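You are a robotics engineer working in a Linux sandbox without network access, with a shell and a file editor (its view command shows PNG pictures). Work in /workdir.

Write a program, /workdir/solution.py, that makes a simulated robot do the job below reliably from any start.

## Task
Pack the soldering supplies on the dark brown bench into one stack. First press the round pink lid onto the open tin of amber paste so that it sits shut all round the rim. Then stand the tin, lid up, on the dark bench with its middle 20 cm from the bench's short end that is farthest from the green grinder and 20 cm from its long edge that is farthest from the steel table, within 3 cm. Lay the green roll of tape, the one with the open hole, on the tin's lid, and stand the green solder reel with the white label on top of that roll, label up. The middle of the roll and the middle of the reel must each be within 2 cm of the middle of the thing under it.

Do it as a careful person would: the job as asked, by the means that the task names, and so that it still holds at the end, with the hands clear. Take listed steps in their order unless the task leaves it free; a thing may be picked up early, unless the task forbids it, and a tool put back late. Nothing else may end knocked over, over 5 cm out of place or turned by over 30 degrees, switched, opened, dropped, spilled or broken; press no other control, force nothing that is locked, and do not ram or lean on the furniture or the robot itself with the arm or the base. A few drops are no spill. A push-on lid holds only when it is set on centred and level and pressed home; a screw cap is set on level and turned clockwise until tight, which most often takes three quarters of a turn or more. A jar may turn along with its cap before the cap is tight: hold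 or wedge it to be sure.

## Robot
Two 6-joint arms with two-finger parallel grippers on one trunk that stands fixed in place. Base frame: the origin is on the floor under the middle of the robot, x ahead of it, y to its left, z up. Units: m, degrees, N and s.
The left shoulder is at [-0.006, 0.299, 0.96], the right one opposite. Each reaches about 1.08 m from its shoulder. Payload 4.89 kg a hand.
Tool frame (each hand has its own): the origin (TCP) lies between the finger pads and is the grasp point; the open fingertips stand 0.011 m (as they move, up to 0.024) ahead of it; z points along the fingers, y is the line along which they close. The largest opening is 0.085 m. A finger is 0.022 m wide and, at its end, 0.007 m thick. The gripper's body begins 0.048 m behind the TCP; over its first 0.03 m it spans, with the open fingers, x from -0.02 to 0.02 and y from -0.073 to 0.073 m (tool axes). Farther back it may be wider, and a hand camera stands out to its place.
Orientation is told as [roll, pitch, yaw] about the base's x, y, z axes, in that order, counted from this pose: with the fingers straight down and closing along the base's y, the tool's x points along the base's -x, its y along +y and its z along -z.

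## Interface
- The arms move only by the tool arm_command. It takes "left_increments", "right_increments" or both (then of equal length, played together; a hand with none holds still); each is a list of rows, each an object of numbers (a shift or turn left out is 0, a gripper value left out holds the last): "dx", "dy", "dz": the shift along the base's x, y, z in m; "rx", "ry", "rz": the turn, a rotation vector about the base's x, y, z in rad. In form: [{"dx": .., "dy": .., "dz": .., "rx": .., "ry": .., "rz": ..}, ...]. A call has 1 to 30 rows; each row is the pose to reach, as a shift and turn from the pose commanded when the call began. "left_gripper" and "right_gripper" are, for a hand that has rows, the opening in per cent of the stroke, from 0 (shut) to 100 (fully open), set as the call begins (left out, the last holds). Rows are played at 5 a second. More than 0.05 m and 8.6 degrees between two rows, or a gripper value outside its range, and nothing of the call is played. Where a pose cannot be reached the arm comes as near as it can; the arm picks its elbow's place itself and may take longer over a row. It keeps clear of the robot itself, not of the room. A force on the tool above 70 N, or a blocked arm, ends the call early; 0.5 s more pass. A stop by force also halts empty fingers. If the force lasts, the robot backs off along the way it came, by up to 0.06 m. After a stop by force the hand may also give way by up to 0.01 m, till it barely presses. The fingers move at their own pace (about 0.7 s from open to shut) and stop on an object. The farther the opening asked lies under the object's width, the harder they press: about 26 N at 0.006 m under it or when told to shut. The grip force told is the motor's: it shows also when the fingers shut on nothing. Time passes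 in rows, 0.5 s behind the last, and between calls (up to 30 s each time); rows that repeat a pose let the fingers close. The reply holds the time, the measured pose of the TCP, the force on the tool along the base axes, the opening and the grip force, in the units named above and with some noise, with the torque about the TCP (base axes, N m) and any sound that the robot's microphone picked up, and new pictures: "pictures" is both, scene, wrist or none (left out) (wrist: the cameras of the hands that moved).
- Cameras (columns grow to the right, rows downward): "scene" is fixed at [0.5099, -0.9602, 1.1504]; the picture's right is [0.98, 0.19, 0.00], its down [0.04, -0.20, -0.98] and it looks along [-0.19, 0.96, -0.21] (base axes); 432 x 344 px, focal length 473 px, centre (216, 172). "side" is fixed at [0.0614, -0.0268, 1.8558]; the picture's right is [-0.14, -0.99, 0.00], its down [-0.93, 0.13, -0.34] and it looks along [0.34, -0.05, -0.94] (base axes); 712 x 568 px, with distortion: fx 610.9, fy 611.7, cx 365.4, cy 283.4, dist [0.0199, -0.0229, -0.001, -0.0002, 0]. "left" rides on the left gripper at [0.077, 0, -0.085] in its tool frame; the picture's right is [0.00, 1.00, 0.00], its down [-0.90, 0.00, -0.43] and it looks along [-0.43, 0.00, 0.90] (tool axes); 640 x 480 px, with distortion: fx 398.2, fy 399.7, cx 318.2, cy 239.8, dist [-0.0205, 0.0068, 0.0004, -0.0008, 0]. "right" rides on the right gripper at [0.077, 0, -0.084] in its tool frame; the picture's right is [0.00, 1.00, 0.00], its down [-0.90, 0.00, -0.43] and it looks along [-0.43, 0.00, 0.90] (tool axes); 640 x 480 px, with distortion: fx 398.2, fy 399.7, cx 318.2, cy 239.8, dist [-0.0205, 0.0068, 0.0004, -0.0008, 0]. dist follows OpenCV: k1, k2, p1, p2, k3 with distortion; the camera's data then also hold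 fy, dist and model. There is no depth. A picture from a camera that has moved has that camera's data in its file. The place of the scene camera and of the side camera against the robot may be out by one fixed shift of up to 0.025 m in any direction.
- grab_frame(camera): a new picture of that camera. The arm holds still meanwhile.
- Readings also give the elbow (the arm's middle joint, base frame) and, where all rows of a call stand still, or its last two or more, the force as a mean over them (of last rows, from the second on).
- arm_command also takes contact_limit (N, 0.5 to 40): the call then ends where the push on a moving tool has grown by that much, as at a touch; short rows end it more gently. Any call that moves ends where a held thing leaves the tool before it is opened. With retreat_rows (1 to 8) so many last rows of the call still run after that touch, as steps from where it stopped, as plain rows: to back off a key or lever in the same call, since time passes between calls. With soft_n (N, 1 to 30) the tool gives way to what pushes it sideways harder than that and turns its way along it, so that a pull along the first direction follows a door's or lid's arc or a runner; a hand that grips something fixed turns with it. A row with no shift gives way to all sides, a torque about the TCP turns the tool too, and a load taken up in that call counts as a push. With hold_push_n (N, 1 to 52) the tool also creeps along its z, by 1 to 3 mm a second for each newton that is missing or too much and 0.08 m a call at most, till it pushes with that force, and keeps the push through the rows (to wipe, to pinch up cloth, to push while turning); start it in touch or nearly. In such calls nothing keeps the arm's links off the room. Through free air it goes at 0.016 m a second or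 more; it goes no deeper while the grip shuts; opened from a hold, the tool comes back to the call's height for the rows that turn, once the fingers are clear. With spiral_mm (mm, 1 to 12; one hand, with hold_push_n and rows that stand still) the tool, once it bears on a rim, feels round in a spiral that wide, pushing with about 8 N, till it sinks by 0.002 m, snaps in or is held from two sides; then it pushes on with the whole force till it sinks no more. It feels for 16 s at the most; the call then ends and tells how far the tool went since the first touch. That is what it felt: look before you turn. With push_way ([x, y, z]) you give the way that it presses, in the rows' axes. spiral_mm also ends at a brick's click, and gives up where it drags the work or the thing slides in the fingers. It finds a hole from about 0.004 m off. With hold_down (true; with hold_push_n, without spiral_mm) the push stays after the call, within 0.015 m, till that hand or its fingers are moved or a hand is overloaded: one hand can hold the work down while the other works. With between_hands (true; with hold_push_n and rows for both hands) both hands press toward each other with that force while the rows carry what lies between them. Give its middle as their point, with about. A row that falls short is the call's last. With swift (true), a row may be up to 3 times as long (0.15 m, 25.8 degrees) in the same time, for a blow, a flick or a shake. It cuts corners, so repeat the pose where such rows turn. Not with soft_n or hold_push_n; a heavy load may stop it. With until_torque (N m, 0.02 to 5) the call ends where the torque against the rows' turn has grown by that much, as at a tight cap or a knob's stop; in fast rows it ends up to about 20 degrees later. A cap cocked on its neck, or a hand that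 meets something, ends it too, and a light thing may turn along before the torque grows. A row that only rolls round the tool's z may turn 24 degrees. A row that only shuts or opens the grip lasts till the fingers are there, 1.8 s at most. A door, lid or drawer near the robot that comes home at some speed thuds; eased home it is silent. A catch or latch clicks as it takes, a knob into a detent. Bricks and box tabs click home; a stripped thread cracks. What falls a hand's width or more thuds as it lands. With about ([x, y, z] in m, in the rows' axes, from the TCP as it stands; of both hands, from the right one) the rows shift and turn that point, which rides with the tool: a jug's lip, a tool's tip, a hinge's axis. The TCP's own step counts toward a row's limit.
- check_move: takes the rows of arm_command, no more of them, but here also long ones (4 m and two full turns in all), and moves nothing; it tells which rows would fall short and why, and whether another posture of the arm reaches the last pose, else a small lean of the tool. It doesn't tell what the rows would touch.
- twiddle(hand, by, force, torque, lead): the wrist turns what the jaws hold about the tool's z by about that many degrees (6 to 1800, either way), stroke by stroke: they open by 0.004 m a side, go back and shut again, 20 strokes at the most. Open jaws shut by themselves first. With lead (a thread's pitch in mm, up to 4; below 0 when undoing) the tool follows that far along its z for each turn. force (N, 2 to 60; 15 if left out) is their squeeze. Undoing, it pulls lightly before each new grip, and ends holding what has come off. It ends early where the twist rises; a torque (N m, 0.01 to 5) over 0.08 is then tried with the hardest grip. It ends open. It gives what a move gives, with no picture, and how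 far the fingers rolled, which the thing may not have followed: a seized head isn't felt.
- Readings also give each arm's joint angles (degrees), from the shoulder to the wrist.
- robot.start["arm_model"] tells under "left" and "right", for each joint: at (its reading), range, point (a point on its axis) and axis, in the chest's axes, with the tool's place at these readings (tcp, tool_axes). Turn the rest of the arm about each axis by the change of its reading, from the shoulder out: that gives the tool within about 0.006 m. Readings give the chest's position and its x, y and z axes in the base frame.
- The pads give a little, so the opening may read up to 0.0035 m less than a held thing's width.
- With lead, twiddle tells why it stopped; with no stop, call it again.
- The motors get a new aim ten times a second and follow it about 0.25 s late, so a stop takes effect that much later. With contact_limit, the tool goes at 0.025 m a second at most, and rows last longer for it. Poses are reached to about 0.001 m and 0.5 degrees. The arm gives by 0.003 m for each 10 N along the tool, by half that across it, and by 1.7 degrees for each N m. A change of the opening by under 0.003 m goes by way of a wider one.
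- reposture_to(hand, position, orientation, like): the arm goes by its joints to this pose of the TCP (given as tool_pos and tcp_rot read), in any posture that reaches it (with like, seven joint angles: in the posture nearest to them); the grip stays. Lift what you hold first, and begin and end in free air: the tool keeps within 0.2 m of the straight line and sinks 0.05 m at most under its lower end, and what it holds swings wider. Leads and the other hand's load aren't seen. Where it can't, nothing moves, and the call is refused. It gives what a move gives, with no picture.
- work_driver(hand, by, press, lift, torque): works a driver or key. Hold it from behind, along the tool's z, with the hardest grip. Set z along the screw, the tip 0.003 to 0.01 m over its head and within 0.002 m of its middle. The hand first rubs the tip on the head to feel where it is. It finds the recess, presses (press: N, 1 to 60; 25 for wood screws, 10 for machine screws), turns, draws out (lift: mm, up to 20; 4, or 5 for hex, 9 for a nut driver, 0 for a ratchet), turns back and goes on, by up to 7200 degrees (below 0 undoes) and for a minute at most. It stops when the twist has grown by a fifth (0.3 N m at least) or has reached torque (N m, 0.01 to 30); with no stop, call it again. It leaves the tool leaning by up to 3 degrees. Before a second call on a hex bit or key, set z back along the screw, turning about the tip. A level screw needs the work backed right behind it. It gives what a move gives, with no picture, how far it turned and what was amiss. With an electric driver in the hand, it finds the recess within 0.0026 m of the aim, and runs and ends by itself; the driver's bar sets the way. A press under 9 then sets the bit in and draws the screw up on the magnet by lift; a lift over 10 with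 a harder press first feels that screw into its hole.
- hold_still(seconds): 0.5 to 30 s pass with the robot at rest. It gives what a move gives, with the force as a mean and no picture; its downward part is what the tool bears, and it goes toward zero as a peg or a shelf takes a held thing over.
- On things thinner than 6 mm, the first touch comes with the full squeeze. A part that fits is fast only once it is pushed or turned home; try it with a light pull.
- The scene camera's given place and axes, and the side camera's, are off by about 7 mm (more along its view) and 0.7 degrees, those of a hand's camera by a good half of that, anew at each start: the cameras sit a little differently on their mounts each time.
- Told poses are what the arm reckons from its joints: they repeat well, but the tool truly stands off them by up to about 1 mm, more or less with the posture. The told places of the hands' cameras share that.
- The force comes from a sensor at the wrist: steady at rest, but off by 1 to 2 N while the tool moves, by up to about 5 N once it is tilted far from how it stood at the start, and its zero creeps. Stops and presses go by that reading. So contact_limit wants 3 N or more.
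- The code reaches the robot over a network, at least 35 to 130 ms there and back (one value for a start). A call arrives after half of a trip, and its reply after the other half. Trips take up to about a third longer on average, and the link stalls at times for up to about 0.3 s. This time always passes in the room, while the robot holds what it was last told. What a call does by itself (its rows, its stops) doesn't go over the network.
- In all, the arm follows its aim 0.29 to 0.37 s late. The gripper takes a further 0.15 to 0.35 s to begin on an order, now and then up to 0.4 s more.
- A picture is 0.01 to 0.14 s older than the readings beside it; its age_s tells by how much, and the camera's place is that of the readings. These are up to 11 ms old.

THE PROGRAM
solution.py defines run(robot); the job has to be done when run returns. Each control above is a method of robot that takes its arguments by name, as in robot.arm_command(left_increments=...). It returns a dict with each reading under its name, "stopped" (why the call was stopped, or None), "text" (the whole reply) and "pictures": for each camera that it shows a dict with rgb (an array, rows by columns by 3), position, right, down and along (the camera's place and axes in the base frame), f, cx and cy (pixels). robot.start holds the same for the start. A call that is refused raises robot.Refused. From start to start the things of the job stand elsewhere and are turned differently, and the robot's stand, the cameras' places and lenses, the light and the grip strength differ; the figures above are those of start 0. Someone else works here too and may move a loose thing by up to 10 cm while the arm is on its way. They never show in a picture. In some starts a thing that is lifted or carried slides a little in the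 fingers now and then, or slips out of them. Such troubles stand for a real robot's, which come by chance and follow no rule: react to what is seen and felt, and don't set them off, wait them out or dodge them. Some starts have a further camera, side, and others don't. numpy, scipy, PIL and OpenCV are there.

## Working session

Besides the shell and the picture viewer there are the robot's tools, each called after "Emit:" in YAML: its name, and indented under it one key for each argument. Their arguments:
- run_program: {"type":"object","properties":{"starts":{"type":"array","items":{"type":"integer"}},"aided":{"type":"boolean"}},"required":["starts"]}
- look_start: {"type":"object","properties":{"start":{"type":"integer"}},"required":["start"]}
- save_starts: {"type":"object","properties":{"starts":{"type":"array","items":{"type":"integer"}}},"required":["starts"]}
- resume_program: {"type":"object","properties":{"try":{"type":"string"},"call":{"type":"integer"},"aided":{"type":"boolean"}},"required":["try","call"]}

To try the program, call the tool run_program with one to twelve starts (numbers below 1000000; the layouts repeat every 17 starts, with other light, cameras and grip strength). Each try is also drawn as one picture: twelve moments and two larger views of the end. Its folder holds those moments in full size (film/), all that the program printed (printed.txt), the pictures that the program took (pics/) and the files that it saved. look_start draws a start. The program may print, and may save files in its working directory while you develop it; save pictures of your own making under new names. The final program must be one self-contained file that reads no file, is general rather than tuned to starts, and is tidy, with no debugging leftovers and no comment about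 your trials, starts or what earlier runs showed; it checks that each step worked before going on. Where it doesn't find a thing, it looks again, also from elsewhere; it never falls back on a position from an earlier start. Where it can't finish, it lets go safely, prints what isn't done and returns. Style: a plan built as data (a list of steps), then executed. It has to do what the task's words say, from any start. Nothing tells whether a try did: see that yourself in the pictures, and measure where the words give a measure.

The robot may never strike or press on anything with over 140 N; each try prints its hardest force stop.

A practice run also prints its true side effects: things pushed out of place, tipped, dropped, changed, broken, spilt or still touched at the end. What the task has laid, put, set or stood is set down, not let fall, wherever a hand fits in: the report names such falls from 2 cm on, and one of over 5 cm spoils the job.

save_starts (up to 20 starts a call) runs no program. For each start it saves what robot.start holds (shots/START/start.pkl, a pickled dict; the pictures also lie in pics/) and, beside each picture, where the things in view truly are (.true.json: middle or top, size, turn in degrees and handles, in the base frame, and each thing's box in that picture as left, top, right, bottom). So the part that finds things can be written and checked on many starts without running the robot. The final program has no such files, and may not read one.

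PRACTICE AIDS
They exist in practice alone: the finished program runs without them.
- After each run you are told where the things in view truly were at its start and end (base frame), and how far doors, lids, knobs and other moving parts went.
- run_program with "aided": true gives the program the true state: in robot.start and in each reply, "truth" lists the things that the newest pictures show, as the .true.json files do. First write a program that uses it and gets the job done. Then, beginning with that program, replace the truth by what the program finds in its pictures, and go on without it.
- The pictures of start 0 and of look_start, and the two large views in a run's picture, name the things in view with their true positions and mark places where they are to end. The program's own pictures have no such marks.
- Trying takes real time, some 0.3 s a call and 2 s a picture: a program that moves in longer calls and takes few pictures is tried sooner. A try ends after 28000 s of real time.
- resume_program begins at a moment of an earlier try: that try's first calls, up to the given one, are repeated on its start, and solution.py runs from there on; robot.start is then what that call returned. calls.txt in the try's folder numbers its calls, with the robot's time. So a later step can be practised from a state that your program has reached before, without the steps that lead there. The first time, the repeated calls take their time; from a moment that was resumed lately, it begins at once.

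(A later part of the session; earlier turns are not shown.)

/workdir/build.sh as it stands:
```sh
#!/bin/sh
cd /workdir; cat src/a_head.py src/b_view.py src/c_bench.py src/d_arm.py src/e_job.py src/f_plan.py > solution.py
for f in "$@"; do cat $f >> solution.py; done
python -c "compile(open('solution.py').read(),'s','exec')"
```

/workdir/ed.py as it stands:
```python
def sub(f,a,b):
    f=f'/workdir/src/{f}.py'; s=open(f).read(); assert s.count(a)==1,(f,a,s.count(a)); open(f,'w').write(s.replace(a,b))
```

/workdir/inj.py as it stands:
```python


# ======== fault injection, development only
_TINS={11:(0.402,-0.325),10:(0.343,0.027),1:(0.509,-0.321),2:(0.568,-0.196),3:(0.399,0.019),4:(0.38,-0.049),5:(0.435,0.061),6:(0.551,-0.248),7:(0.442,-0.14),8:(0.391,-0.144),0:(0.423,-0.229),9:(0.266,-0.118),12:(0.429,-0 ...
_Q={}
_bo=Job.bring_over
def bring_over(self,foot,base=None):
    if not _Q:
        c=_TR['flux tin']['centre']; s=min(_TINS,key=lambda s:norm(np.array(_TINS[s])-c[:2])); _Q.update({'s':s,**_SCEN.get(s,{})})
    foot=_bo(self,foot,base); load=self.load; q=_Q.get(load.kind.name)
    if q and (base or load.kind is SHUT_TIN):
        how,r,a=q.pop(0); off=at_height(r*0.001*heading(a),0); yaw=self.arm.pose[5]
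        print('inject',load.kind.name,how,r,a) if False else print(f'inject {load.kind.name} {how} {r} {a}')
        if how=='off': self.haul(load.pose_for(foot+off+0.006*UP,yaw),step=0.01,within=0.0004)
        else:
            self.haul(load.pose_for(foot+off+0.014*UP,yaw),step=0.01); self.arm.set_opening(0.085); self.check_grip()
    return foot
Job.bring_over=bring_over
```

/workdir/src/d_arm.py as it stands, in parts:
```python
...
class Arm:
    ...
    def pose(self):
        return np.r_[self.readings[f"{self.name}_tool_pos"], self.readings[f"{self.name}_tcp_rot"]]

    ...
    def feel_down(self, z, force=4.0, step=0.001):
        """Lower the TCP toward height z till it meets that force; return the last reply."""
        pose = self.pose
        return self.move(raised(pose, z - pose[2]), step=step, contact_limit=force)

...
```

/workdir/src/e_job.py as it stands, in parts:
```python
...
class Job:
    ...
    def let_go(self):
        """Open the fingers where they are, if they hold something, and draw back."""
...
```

```bash
cd /workdir && python - <<'E'
from ed import sub
sub('d_arm','''        self.mount = None         # of the camera, once it is calibrated
''','''        self.mount = None         # of the camera, once it is calibrated
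        self.heard_snap = False
''')
sub('d_arm','''        self.readings.update(reply)
        return reply

    def can_pass''','''        self.readings.update(reply)
        self.heard_snap |= "snap" in reply["text"]
        return reply

    def can_pass''')
sub('e_job','''        arm = self.arm
        snapped = "snap" in arm.feel_down(arm.pose[2] - 0.008, force=20, step=0.0005)["text"]
        self.let_go()
''','''        snapped = self.press(self.arm.pose[2] - 0.008, force=20, step=0.0005)
''')
sub('e_job','''        snapped = "snap" in arm.feel_down(lid.top[2] + 0.01, force=25)["text"]
        self.let_go()
        return snapped
''','''        return self.press(lid.top[2] + 0.01, force=25)

    def press(self, z, **options):
        """Push down toward height z and draw back; tell whether a snap was heard meanwhile."""
        self.arm.heard_snap = False
        self.arm.feel_down(z, **options)
        self.let_go()
        return self.arm.heard_snap
''')
E
sed -n '/def press_on/,/def is_shut/p' src/e_job.py
cat > scen.py <<'E'
_SCEN={11:{'lid':[('off',8,0)],'reel':[('drop',36,160)]},14:{'reel':[('drop',37,310)]},4:{'lid':[('off',5,90)],'reel':[('drop',42,90)]},1:{'reel':[('drop',33,90)]},6:{'reel':[('drop',55,0)]},2:{'lid':[('drop',15,0)],'reel':[('drop',36,180)]}}
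E
./build.sh dbg.py inj.py scen.py
```

```text
    def press_on(self, thing, onto):
        """Set the lid on the tin and press till it snaps: in the grip, else with shut fingers."""
        self.touch_down(self.fetch(thing, onto)[2])
        snapped = self.press(self.arm.pose[2] - 0.008, force=20, step=0.0005)
        lid = self.locate(thing)
        if abs(self.level(thing) - onto.height) > 0.008 or lid.tilt > 3:
            raise Setback("the lid does not lie level on the tin")
        if not snapped:
            snapped = self.push_down(lid)
        self.note_shut(snapped)
        if not snapped:
            raise Setback("the lid did not snap shut")

    def push_down(self, lid):
        """Press on the lid's middle with the shut fingertips; tell whether it snapped."""
        arm = self.arm
        arm.set_opening(0)
        arm.go(*self.over_the_top(np.r_[lid.top + 0.1 * UP, 0, 0, 0]))
        arm.go(np.r_[lid.top + 0.032 * UP, 0, 0, 0], step=0.02, within=0.001)
        return self.press(lid.top[2] + 0.01, force=25)

    def press(self, z, **options):
        """Push down toward height z and draw back; tell whether a snap was heard meanwhile."""
        self.arm.heard_snap = False
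        self.arm.feel_down(z, **options)
        self.let_go()
        return self.arm.heard_snap

    def is_shut(self, thing, onto):
```

Emit:
run_program:
  starts: [130,14,4,1,6,2]
  aided: true

```text
start 130: the program ran to its end; ended at 565 s after 469 calls; force stops 0; side effects: none; picture: runs/025_start130/film.png
truly, at the start (base frame, m): flux tin middle [0.402, -0.325, 0.85], turned -38.0 degrees; side bench top [0.4, -0.07, 0.84], turned 90.0 degrees; insulating tape middle [0.24, -0.167, 0.849], turned -88.0 degrees; flux tin lid middle [0.3, -0.006, 0.842], turned 90.0 degrees; solder reel middle [0.464, 0.091, 0.856], turned 90.0 degrees; power supply cord middle [0.587, 0.177, 0.852]; tape measure middle [0.3, 0.174, 0.873], turned 90.0 degrees; power supply plug middle [0.67, -0.2, 0.88], turned -180.0 degrees
truly, at the end (base frame, m): flux tin middle [0.401, -0.201, 0.85], turned -118.0 degrees; side bench top [0.4, -0.07, 0.84], turned 90.0 degrees; insulating tape middle [0.399, -0.2, 0.873], turned 149.0 degrees; flux tin lid middle [0.401, -0.201, 0.862], turned 39.0 degrees; solder reel middle [0.394, -0.212, 0.899], turned -110.0 degrees
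inject lid off 8 0
Setback: the lid did not snap shut
Setback: the fingers met something on the way down to the tape
inject reel drop 36 160
Setback: the reel slipped out of the fingers
turn over upturned reel
Setback: the reel was not found upright
turn over lying reel
Setback: the reel was not found upright
The stack is done.

start 14: the program ran to its end; ended at 776 s after 732 calls; force stops 0; side effects: none; picture: runs/025_start14/film.png
truly, at the start (base frame, m): flux tin middle [0.646, -0.071, 0.85], turned 17.0 degrees; side bench top [0.6, 0.08, 0.84], turned 90.0 degrees; insulating tape middle [0.512, -0.172, 0.849], turned -137.0 degrees; flux tin lid middle [0.5, 0.044, 0.842], turned 90.0 degrees; solder reel middle [0.638, 0.183, 0.856], turned 90.0 degrees; tape measure middle [0.5, 0.224, 0.873], turned 90.0 degrees; power supply cord middle [0.787, 0.327, 0.852]; power supply plug middle [0.87, -0.05, 0.88], turned -180.0 degrees
truly, at the end (base frame, m): flux tin middle [0.601, -0.051, 0.85], turned 12.0 degrees; side bench top [0.6, 0.08, 0.84], turned 90.0 degrees; insulating tape middle [0.602, -0.051, 0.873], turned 108.0 degrees; flux tin lid middle [0.601, -0.051, 0.862], turned -155.0 degrees; solder reel middle [0.596, -0.062, 0.899], turned -115.0 degrees
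Setback: the reel slipped out of the fingers
inject reel drop 37 310
Setback: the reel slipped out of the fingers
turn over upturned reel
Setback: the upturned reel slipped out of the fingers
turn over upturned reel
Setback: the fingers met something on the way down to the upturned reel
turn over upturned reel
Setback: the upturned reel slipped out of the fingers
turn over upturned reel
Setback: the reel was not found upright
turn over lying reel
Setback: the reel was not found upright
The stack is done.

start 4: the program ran to its end; ended at 657 s after 542 calls; force stops 0; side effects: none; picture: runs/025_start4/film.png
truly, at the start (base frame, m): flux tin middle [0.38, -0.049, 0.85], turned 113.0 degrees; side bench top [0.4, -0.02, 0.84], turned 90.0 degrees; insulating tape middle [0.238, -0.185, 0.849], turned 157.0 degrees; flux tin lid middle [0.3, 0.095, 0.842], turned 90.0 degrees; solder reel middle [0.231, 0.196, 0.856], turned 90.0 degrees; power supply cord middle [0.587, 0.227, 0.852]; soldering station cord middle [0.802, 0.378, 0.854]; power supply plug middle [0.67, -0.15, 0.88], turned -180.0 degrees; tape measure middle [0.3, 0.275, 0.873], turned 90.0 degrees; soldering station plug middle [0.81, -0.15, 0.88], turned 180.0 degrees; grinder cord middle [0.98, 0.006, 0.857]
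truly, at the end (base frame, m): flux tin middle [0.401, -0.15, 0.85], turned -157.0 degrees; side bench top [0.4, -0.02, 0.84], turned 90.0 degrees; insulating tape middle [0.401, -0.151, 0.873], turned 37.0 degrees; flux tin lid middle [0.401, -0.15, 0.862], turned -64.0 degrees; solder reel middle [0.396, -0.162, 0.899], turned -109.0 degrees
inject lid off 5 90
Setback: the lid did not snap shut
Setback: the fingers missed the lid
Setback: the fingers missed the lid
Setback: the fingers missed the lid
inject reel drop 42 90
Setback: the reel slipped out of the fingers
turn over upturned reel
Setback: the reel was not found upright
turn over lying reel
Setback: the reel was not found upright
The stack is done.

start 1: the program ran to its end; ended at 457 s after 402 calls; force stops 0; side effects: none; picture: runs/025_start1/film.png
truly, at the start (base frame, m): flux tin middle [0.509, -0.321, 0.85], turned 73.0 degrees; side bench top [0.4, -0.07, 0.84], turned 90.0 degrees; insulating tape middle [0.382, -0.323, 0.849], turned 175.0 degrees; flux tin lid middle [0.3, -0.105, 0.842], turned 90.0 degrees; solder reel middle [0.468, 0.129, 0.856], turned 90.0 degrees; power supply plug middle [0.67, -0.2, 0.88], turned -180.0 degrees; power supply cord middle [0.587, 0.177, 0.852]; tape measure middle [0.3, 0.075, 0.873], turned 90.0 degrees; soldering station plug middle [0.81, -0.2, 0.88], turned -180.0 degrees
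truly, at the end (base frame, m): flux tin middle [0.4, -0.202, 0.85], turned 38.0 degrees; side bench top [0.4, -0.07, 0.84], turned 90.0 degrees; insulating tape middle [0.4, -0.202, 0.873], turned 85.0 degrees; flux tin lid middle [0.4, -0.202, 0.862], turned 145.0 degrees; solder reel middle [0.395, -0.214, 0.899], turned -109.0 degrees
inject reel drop 33 90
Setback: the reel slipped out of the fingers
turn over upturned reel
Setback: the reel was not found upright
turn over lying reel
Setback: the reel was not found upright
The stack is done.

start 6: the program ran to its end; ended at 346 s after 275 calls; force stops 0; side effects: none; picture: runs/025_start6/film.png
truly, at the start (base frame, m): flux tin middle [0.551, -0.248, 0.85], turned 1.0 degrees; side bench top [0.45, -0.07, 0.84], turned 90.0 degrees; insulating tape middle [0.356, -0.276, 0.849], turned 14.0 degrees; flux tin lid middle [0.35, -0.091, 0.842], turned 90.0 degrees; solder reel middle [0.494, 0.071, 0.856], turned 90.0 degrees; tape measure middle [0.35, 0.089, 0.873], turned 90.0 degrees; power supply cord middle [0.637, 0.177, 0.852]; power supply plug middle [0.72, -0.2, 0.88], turned -180.0 degrees
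truly, at the end (base frame, m): flux tin middle [0.44, -0.203, 0.85], turned -15.0 degrees; side bench top [0.45, -0.07, 0.84], turned 90.0 degrees; insulating tape middle [0.434, -0.202, 0.873], turned -106.0 degrees; flux tin lid middle [0.44, -0.203, 0.862], turned 154.0 degrees; solder reel middle [0.426, -0.21, 0.899], turned -135.0 degrees
inject reel drop 55 0
Setback: the reel slipped out of the fingers
Setback: the reel hangs askew in the fingers
The stack is done.

start 2: the program ran to its end; ended at 534 s after 429 calls; force stops 0; side effects: none; picture: runs/025_start2/film.png
truly, at the start (base frame, m): flux tin middle [0.568, -0.196, 0.85], turned -144.0 degrees; side bench top [0.45, -0.02, 0.84], turned 90.0 degrees; insulating tape middle [0.349, -0.071, 0.849], turned 166.0 degrees; flux tin lid middle [0.35, 0.037, 0.842], turned 90.0 degrees; solder reel middle [0.426, 0.092, 0.856], turned 90.0 degrees; power supply cord middle [0.637, 0.227, 0.852]; power supply plug middle [0.72, -0.15, 0.88], turned -180.0 degrees; tape measure middle [0.35, 0.217, 0.873], turned 90.0 degrees; soldering station cord middle [0.852, 0.378, 0.854]; soldering station plug middle [0.86, -0.15, 0.88], turned 180.0 degrees
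truly, at the end (base frame, m): flux tin middle [0.454, -0.149, 0.85], turned -154.0 degrees; side bench top [0.45, -0.02, 0.84], turned 90.0 degrees; insulating tape middle [0.452, -0.149, 0.873], turned -73.0 degrees; flux tin lid middle [0.454, -0.149, 0.862], turned 130.0 degrees; solder reel middle [0.453, -0.137, 0.899], turned 90.0 degrees
inject lid drop 15 0
Setback: the lid slipped out of the fingers
inject reel drop 36 180
Setback: the reel slipped out of the fingers
turn over upturned reel
Setback: the reel was not found upright
turn over lying reel
Setback: the reel was not found upright
The stack is done.
```

```bash
cd /workdir && ls && ls src old && cat build.sh && wc -l src/*
```

```text
build.sh
dbg.py
e1.py
e2.py
e3.py
e4.py
e5.py
e6.py
e7.py
e8.py
e9.py
ed.py
inj.py
judge.py
lib0.py
lib1.py
mont.py
old
pics
pics.py
runs
scen.py
shots
solution.py
src
start0
summ.py
t1.py
t10.py
t11.py
t12.py
t13.py
t14.py
t15.py
t16.py
t2.py
t3.py
t4.py
t5.py
t6.py
t7.py
t8.py
t9.py
tv.py
v
old:
a_head.py
b_view.py
solution_v2_clean.py
solution_v4_clean.py
src_v1
src_v2
src_v3
src_v4

src:
a_head.py
b_view.py
c_bench.py
d_arm.py
e_job.py
f_plan.py
#!/bin/sh
cd /workdir; cat src/a_head.py src/b_view.py src/c_bench.py src/d_arm.py src/e_job.py src/f_plan.py > solution.py
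for f in "$@"; do cat $f >> solution.py; done
python -c "compile(open('solution.py').read(),'s','exec')"
  154 src/a_head.py
  256 src/b_view.py
   74 src/c_bench.py
  104 src/d_arm.py
  619 src/e_job.py
   54 src/f_plan.py
 1261 total
```

```bash
cd /workdir && ./build.sh && wc -l solution.py && md5sum solution.py && sed -n 1,420p solution.py
```

```text
1261 solution.py
42e7efd796ae1a45ed26624e854b2a52  solution.py
"""Pack the soldering supplies into one stack: lid on tin, tin to its spot, tape, reel.

The things are found with the hand cameras alone. Each is round and of a known size, so one
picture gives its place in space; a hand's camera is calibrated on the spot before that hand
grips anything. The steps are listed in PLAN, near the end of the file. Lengths are in m,
angles in degrees and forces in N, all in the base frame. A pose is the TCP's x, y, z, roll,
pitch and yaw.
"""
import copy
import math
from collections import Counter
from collections.abc import Callable
from dataclasses import dataclass, replace

import cv2
import numpy as np
from scipy import ndimage
from scipy.optimize import least_squares
from scipy.spatial.transform import Rotation


# ---------------------------------------------------------------- the things

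@dataclass(frozen=True)
class Kind:
    """A round thing: its size, where it is gripped and how it shows from above."""
    name: str
    radius: float
    height: float
    grip: float     # height of the TCP over its top when it is gripped
    circle: float   # radius of the sharp circle on its top face by which it is measured
    channel: int    # the colour channel in which that circle shows best
    ridge: bool     # the circle is a bright line, not the edge of a bright area
    pattern: tuple  # rings (from, to, colour, share of that colour; 0 for none of it)


TIN = Kind("open tin", 0.038, 0.020, 0.001, 0.03725, 2, True,
           ((0, 0.030, "amber", 0.9), (0.042, 0.047, "amber", 0)))
LID = Kind("lid", 0.040, 0.004, 0.0085, 0.0385, 1, False,
           ((0, 0.024, "maroon", 0.35), (0.031, 0.037, "pale", 0.9), (0.043, 0.047, "pale", 0)))
SHUT_TIN = replace(LID, name="shut tin", height=TIN.height + LID.height, grip=-0.003)
TAPE = Kind("tape", 0.031, 0.019, 0.003, 0.0205, 0, False,
            ((0, 0.015, "green", 0), (0.017, 0.021, "amber", 0.4), (0.023, 0.029, "green", 0.95)))
REEL = Kind("reel", 0.028, 0.032, -0.006, 0.020, 0, False,
            ((0, 0.016, "pale", 0.9), (0.022, 0.027, "green", 0.85)))

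# A reel that fell over is gripped across its upper flange, or else across its two faces.
UPTURNED_REEL = replace(REEL, name="upturned reel", grip=-0.002)
LYING_REEL = replace(REEL, name="lying reel", radius=0.016, height=0.056, grip=-0.008)

WIRE_REACH = 0.06      # the loose end of the solder stands out this far from the reel's axis
CLUTTER_HEIGHT = 0.07  # taken for whatever else is on the bench,
CORD_HEIGHT = 0.03     # unless it is as thin as a cord

STROKE = 0.085
FINGERTIPS = 0.011    # how far the open fingertips stand ahead of the TCP
CAMERA = np.array([0.077, 0.0, -0.085])       # a hand camera's nominal place in the tool frame
CAMERA_AIM = np.array([-0.43, 0.0, 0.903])    # and the way it looks


class Setback(Exception):
    """Something went wrong that a fresh attempt may mend."""


# ---------------------------------------------------------------- geometry

UP = np.array([0.0, 0.0, 1.0])
HAND_DOWN = np.diag([-1.0, 1.0, -1.0])

# The map of the bench: rows run along x, columns along y.
CELL = 0.002
MAP_X = np.arange(0.1, 1.0, CELL)
MAP_Y = np.arange(-0.6, 0.6, CELL)
MAP = np.stack(np.meshgrid(MAP_X, MAP_Y, indexing="ij"), -1)
MIDDLE = np.array([0.45, 0.0])  # where both hands reach well


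def norm(v):
    return float(np.linalg.norm(v))


def at_height(xy, z):
    """Points with the x and y of xy, at height z."""
    xy = np.asarray(xy, float)[..., :2]
    return np.concatenate([xy, np.full(xy.shape[:-1] + (1,), z)], -1)


def heading(angle):
    """The level direction at that angle from the x axis."""
    return np.stack([np.cos(np.radians(angle)), np.sin(np.radians(angle))], -1)


def axes_of(pose):
    return Rotation.from_euler("xyz", pose[3:], degrees=True).as_matrix() @ HAND_DOWN


def pose_with(point, in_tool, yaw, pitch=0.0):
    """The pose that brings a point of the tool frame to a point in space."""
    pose = np.r_[point, 0.0, pitch, yaw]
    pose[:3] -= axes_of(pose) @ in_tool
    return pose


def raised(pose, by):
    return pose + by * np.eye(6)[2]


def backed_off(pose, by):
    """The pose drawn back along the fingers."""
    return pose - by * np.r_[axes_of(pose)[:, 2], 0, 0, 0]


def between(start, corners, step, turn=7.0):
    """Poses from start through the corners, at most step and turn apart."""
    poses = []
    for end in corners:
        count = math.ceil(max(norm((end - start)[:3]) / step, norm((end - start)[3:]) / turn))
        poses += list(np.linspace(start, end, max(count, 1) + 1)[1:])
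        start = end
    return poses


def on_map(layer, xy):
    """The values of a map layer at the points xy."""
    cells = (np.asarray(xy)[..., :2] - MAP[0, 0]) / CELL
    rows, columns = np.moveaxis(np.rint(cells).astype(int), -1, 0)
    return layer[rows.clip(0, len(MAP_X) - 1), columns.clip(0, len(MAP_Y) - 1)]


def map_distance(xy):
    """A map layer of the distance from xy."""
    return np.linalg.norm(MAP - xy[:2], axis=-1)


def map_peak(layer):
    """The point at which a map layer is highest."""
    return MAP[np.unravel_index(layer.argmax(), layer.shape)]


def room_around(taken):
    """A map layer of the distance from the nearest taken cell, negative among them."""
    taken = np.pad(taken, 1, constant_values=False)
    taken[0, 0] = True
    room = ndimage.distance_transform_edt(~taken) - ndimage.distance_transform_edt(taken)
    return room[1:-1, 1:-1] * CELL


def ring(inner, outer):
    """A kernel of the map's cells between two radii."""
    reach = np.arange(-round(outer / CELL), round(outer / CELL) + 1) * CELL
    radius = np.hypot(reach[:, None], reach)
    return ((radius >= inner) & (radius <= outer)).astype(np.uint8)


# ---------------------------------------------------------------- seeing

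SPOKES = np.arange(0, 360, 3)  # the angles at which a circle is traced


@dataclass
class Disc:
    """The top face of a thing: its middle, its normal and the pixels on its circle."""
    top: np.ndarray
    normal: np.ndarray
    pixels: np.ndarray = None

    @property
    def xy(self):
        return self.top[:2]

    @property
    def tilt(self):
        return math.degrees(math.acos(min(1.0, self.normal[2])))


class View:
    """A hand camera's picture, with the pose of the hand that took it."""

    def __init__(self, picture, pose, opening, bench_z, mount=None):
        self.rgb = np.asarray(picture["rgb"], np.float32)
        self.focal = np.array([picture["f"], picture.get("fy", picture["f"])], float)
        self.centre = np.array([picture["cx"], picture["cy"]], float)
        self.dist = np.asarray(picture.get("dist", np.zeros(5)), float)
        self.tool_pos, self.tool_axes = pose[:3], axes_of(pose)
        told = np.column_stack([picture["right"], picture["down"], picture["along"]])
        self.told_axes = Rotation.from_matrix(told).as_matrix()
        self.told_mount = np.r_[(picture["position"] - self.tool_pos) @ self.tool_axes, 0, 0, 0]
        self.set_mount(self.told_mount if mount is None else mount)
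        self.free = np.ones(self.rgb.shape[:2], np.uint8)
        self.hide_fingers(opening, margin=25 if mount is None else 5)
        self.balanced = cv2.GaussianBlur(self.rgb, (0, 0), 0.8) / self.bench_colour(bench_z)

    def set_mount(self, mount):
        """mount: the camera's place in the tool frame, and its turn from the told axes."""
        self.pos = self.tool_pos + self.tool_axes @ mount[:3]
        self.axes = self.told_axes @ Rotation.from_rotvec(mount[3:]).as_matrix()

    def project(self, points):
        """Pixels of points in space; those far outside the view go far outside the picture."""
        local = (points - self.pos) @ self.axes
        x, y = np.moveaxis(local[..., :2] / np.maximum(local[..., 2:], 1e-3), -1, 0)
        k1, k2, p1, p2, k3 = self.dist
        r2 = np.minimum(x * x + y * y, 2.0)
        gain = 1 + r2 * (k1 + r2 * (k2 + r2 * k3))
        bent = np.stack([x * (gain + 2 * p1 * y) + p2 * (r2 + 2 * x * x),
                         y * (gain + 2 * p2 * x) + p1 * (r2 + 2 * y * y)], -1)
        return np.clip(bent * self.focal + self.centre, -5000, 5000)

    def straighten(self, pixels):
        """The directions of pixels in the camera's own axes."""
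        matrix = np.array([[self.focal[0], 0, self.centre[0]],
                           [0, self.focal[1], self.centre[1]], [0, 0, 1]])
        flat = cv2.undistortPoints(pixels.reshape(-1, 1, 2), matrix, self.dist)
        return at_height(flat.reshape(-1, 2), 1.0)

    def hide(self, corners, margin):
        """Leave out the pixels of a convex body, and a margin of pixels around them."""
        outline = cv2.convexHull(self.project(corners).astype(np.int32))
        self.free = self.free.copy()
        cv2.fillConvexPoly(self.free, outline, 0)
        cv2.polylines(self.free, [outline], True, 0, 2 * margin)

    def hide_fingers(self, opening, margin):
        inner = opening / 2
        outline = ((0.018, inner + 0.012), (-0.02, inner + 0.03), (-0.04, 0.075))
        for side in (-1, 1):
            corners = np.array([(x, side * y, z) for x in (-0.014, 0.014)
                                for z, outer in outline for y in (inner, outer)])
            self.hide(self.tool_pos + corners @ self.tool_axes.T, margin)

    def without(self, kind, disc, wire=(0, 0)):
        """The same view with a thing left out, and the reel's loose end if it points that way."""
        view = copy.copy(self)
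        rim = disc.top + kind.radius * spokes_around(disc.normal)
        depth = disc.normal * (kind.height + 0.004)
        view.hide(np.r_[rim, rim - depth], 4)
        if kind is REEL:
            tip = disc.top + WIRE_REACH * at_height(wire, 0)
            view.hide(np.array([disc.top, tip, tip - depth, disc.top - depth]), 4)
        return view

    def sample(self, image, points):
        """The image's values at a grid of points in space, and which of those are in sight."""
        pixels = self.project(points).astype(np.float32)
        return (cv2.remap(image, pixels, None, cv2.INTER_LINEAR, None, cv2.BORDER_REPLICATE),
                cv2.remap(self.free, pixels, None, cv2.INTER_NEAREST) > 0)

    def bench_colour(self, bench_z):
        """The prevailing dull colour ahead of the robot: it stands in for white balance."""
        values, seen = self.sample(self.rgb, at_height(MAP[MAP_X > 0.2][::2, ::2], bench_z))
        pixels = values[seen] if seen.sum() > 200 else self.rgb.reshape(-1, 3)
        red, green, blue = pixels.T
        dull = (green > 0.68 * red) & (green < 1.1 * red) & (blue > 0.6 * green)
        dull &= (blue < 1.05 * red) & (green > 25)
        if dull.sum() > 100:
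            pixels = pixels[dull & (green < 1.5 * np.percentile(green[dull], 30))]
        return np.maximum(np.median(pixels, 0), 1)

    def colours(self, points):
        """Which of the points show each of the things' colours, and which are in sight."""
        values, seen = self.sample(self.balanced, points)
        red, green, blue = np.moveaxis(values, -1, 0)
        return {"green": (green > 1.35 * red) & (green > 1.05 * blue),
                "amber": (green > 1.2) & (blue < 0.95 * green) & (red > 0.85 * green),
                "pale": (green > 1.55) & (blue > 0.95 * green) & (red > 0.65 * green),
                "maroon": (red > 1.25 * green) & (blue > 0.95 * green)}, seen

    def candidates(self, kind, z):
        """Places at height z that have the thing's rings of colour, the best first."""
        colours, seen = self.colours(at_height(MAP, z))
        score = np.ones(seen.shape, np.float32)
        for inner, outer, colour, share in kind.pattern:
            kernel = ring(inner, outer) / ring(inner, outer).sum()
            sight = cv2.filter2D(seen.astype(np.float32), -1, kernel)
            found = cv2.filter2D((colours[colour] & seen).astype(np.float32), -1, kernel)
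            found /= np.maximum(sight, 0.25)
            score *= np.minimum(found / share, 1) if share else 1 - found
        score = cv2.GaussianBlur(score, (0, 0), 1.0)
        peaks = np.argwhere((score > 0.3) & (score == cv2.dilate(score, np.ones((15, 15)))))
        peaks = sorted(map(tuple, peaks), key=lambda cell: -score[cell])
        return [at_height(MAP[cell], z) for cell in peaks[:3]]

    def trace(self, kind, top, normal, span):
        """Pixels on the thing's circle, sought within span of where it is thought to be."""
        spokes = spokes_around(normal)
        step = norm(top - self.pos) / self.focal[0] / 4
        margin = max(16, round(0.0025 / step))
        count = math.ceil(span / step) + margin
        radii = kind.circle + step * np.arange(-count, count + 1)
        plane = np.ascontiguousarray(self.rgb[..., kind.channel])
        profiles, seen = self.sample(plane, top + spokes[:, None] * radii[:, None])
        if kind.ridge:
            width = max(4.0, 0.0006 / step)
            profiles = ndimage.gaussian_filter1d(profiles, width, 1)
            response = -ndimage.gaussian_filter1d(profiles, width, 1, order=2) * 4 * width ** 2
        else:
            response = -ndimage.gaussian_filter1d(profiles, 3.0, 1, order=1) * 12
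        best = response[:, margin:-margin].argmax(1) + margin
        rows = np.arange(len(best))
        before, peak, after = (response[rows, best + k] for k in (-1, 0, 1))
        good = (peak > 6) & (peak >= before) & (peak >= after)
        good &= seen[rows, best - 8] & seen[rows, best + 8]
        shift = 0.5 * (before - after) / np.minimum(before - 2 * peak + after, -1e-6)
        radius = radii[best] + step * shift.clip(-1, 1)
        return self.project(top + spokes * radius[:, None])[good]

    def misses(self, radius, top, normal, directions):
        """By how many pixels the directions pass beside a circle in space."""
        rays = directions @ self.axes.T
        depth = ((top - self.pos) @ normal) / (rays @ normal)
        off = np.linalg.norm(self.pos + rays * depth[:, None] - top, axis=1) - radius
        return off * self.focal[0] / depth

    def measure(self, kind, top, normal=UP, fixed_z=False, tilts=False, span=0.008):
        """Fit the thing's circle near top. None if the picture doesn't bear it out."""
        def unpack(values):
            lean = np.r_[values[3:], 1.0] if tilts else UP
            return np.r_[values[:2], top[2] if fixed_z else values[2]], lean / norm(lean)

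        values = np.r_[top, normal[:2] / normal[2]][:5 if tilts else 2 if fixed_z else 3]
        for reach in (span, span / 2, 0.002):
            pixels = self.trace(kind, *unpack(values), reach)
            if len(pixels) < 30:
                return None
            directions = self.straighten(pixels)
            for scale in (3.0, 0.7):
                fit = least_squares(lambda v: self.misses(kind.circle, *unpack(v), directions),
                                    values, loss="cauchy", f_scale=scale, max_nfev=40,
                                    x_scale=np.r_[1, 1, 1, 30, 30][:len(values)])
                values = fit.x
            middle, lean = unpack(values)
            if norm((middle - top)[:2]) > 0.03 or abs(middle[2] - top[2]) > 0.04 or lean[2] < 0.7:
                return None
        close = abs(fit.fun) < 1.0 + 0.0003 * self.focal[0] / norm(top - self.pos)
        if close.sum() < max(35, 0.5 * len(pixels)):
            return None
        return Disc(middle, lean, pixels[close])

    def find(self, kind, feet):
        """The thing, wherever it stands in the view with its foot near one of the heights."""
        fits = []
        for foot in feet:
            for top in self.candidates(kind, foot + kind.height):
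                level = self.measure(kind, top)
                if level and len(level.pixels) > 0.85 * len(SPOKES):
                    return level
                fits += filter(None, (level, self.measure(kind, top, tilts=True)))
        # A leaning fit has more freedom: it needs most of the circle, and to do clearly better.
        fits = [disc for disc in fits if not disc.tilt or len(disc.pixels) > 0.6 * len(SPOKES)]
        return max(fits, key=lambda disc: len(disc.pixels) * (0.8 if disc.tilt else 1),
                   default=None)

    def follow(self, kind, disc):
        """The thing, however it leans, if it is about where the disc is."""
        seen = self.measure(kind, disc.top, disc.normal, tilts=True)
        seen = seen or self.find(kind, [disc.top[2] - kind.height])
        return seen if seen and norm(seen.top - disc.top) < 0.025 else None

    def wire_direction(self, reel):
        """The way in which the loose end of the solder points; None if it doesn't show."""
        angles = np.arange(360)
        radii = np.linspace(REEL.radius + 0.008, WIRE_REACH - 0.006, 12)
        points = reel.xy + heading(angles)[:, None] * radii[:, None]
        values, seen = self.sample(self.balanced, at_height(points, reel.top[2] - 0.003))
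        bright = values[..., 2] * seen
        ridge = bright - np.maximum(np.roll(bright, 6, 0), np.roll(bright, -6, 0))
        score = np.percentile(ndimage.maximum_filter1d(ridge, 7, 0, mode="wrap"), 25, axis=1)
        score = ndimage.uniform_filter1d(score, 5, mode="wrap")
        return heading(score.argmax()) if score.max() > 0.12 else None

    def green_patch(self, z):
        """The greenest place at height z: its middle, its least width and that width's angle."""
        colours, seen = self.colours(at_height(MAP, z))
        green = colours["green"] & seen & (map_distance(MIDDLE) < 0.45)
        mass = cv2.filter2D(green.astype(np.float32), -1, ring(0, 0.035).astype(np.float32))
        if mass.max() < 40:
            return None
        points = MAP[green & (map_distance(map_peak(mass)) < 0.05)]
        middle, size, angle = cv2.minAreaRect(points.astype(np.float32))
        return np.array(middle), min(size), angle + 90 * np.argmin(size)


def spokes_around(normal):
    """Directions all round in the plane across a normal that points more or less up."""
    across = np.cross(normal, [1.0, 0, 0])
    across /= norm(across)
    return heading(SPOKES) @ np.array([across, np.cross(normal, across)])


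def fit_mount(kind, sightings):
    """A camera's mount and the top of a thing, from (view, disc) pairs; None if they clash."""
    told = np.mean([view.told_mount for view, _ in sightings], 0)
    directions = [view.straighten(disc.pixels) for view, disc in sightings]

    def misses(values):
        for view, _ in sightings:
            view.set_mount(told + values[:6])
        return [view.misses(kind.circle, values[6:], UP, rays)
                for (view, _), rays in zip(sightings, directions)]

    def residuals(values):
        return np.concatenate(misses(values) + [values[:6] * 100])

    start = np.r_[np.zeros(6), sightings[0][1].top]
    values = least_squares(residuals, start, loss="soft_l1", f_scale=0.3, x_scale=1e-3).x
    if max(np.median(abs(off)) for off in misses(values)) > 2.0:
        return None
    return told + values[:6], values[6:]


# ---------------------------------------------------------------- the bench

class Bench:
    """The bench as the cameras have shown it: its height, a corner and what lies on it."""

    def __init__(self):
        self.z = 0.85
        self.z_seen = False
        self.corner = None
        self.inward = None  # from the corner: away from the short end, away from the long edge
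```

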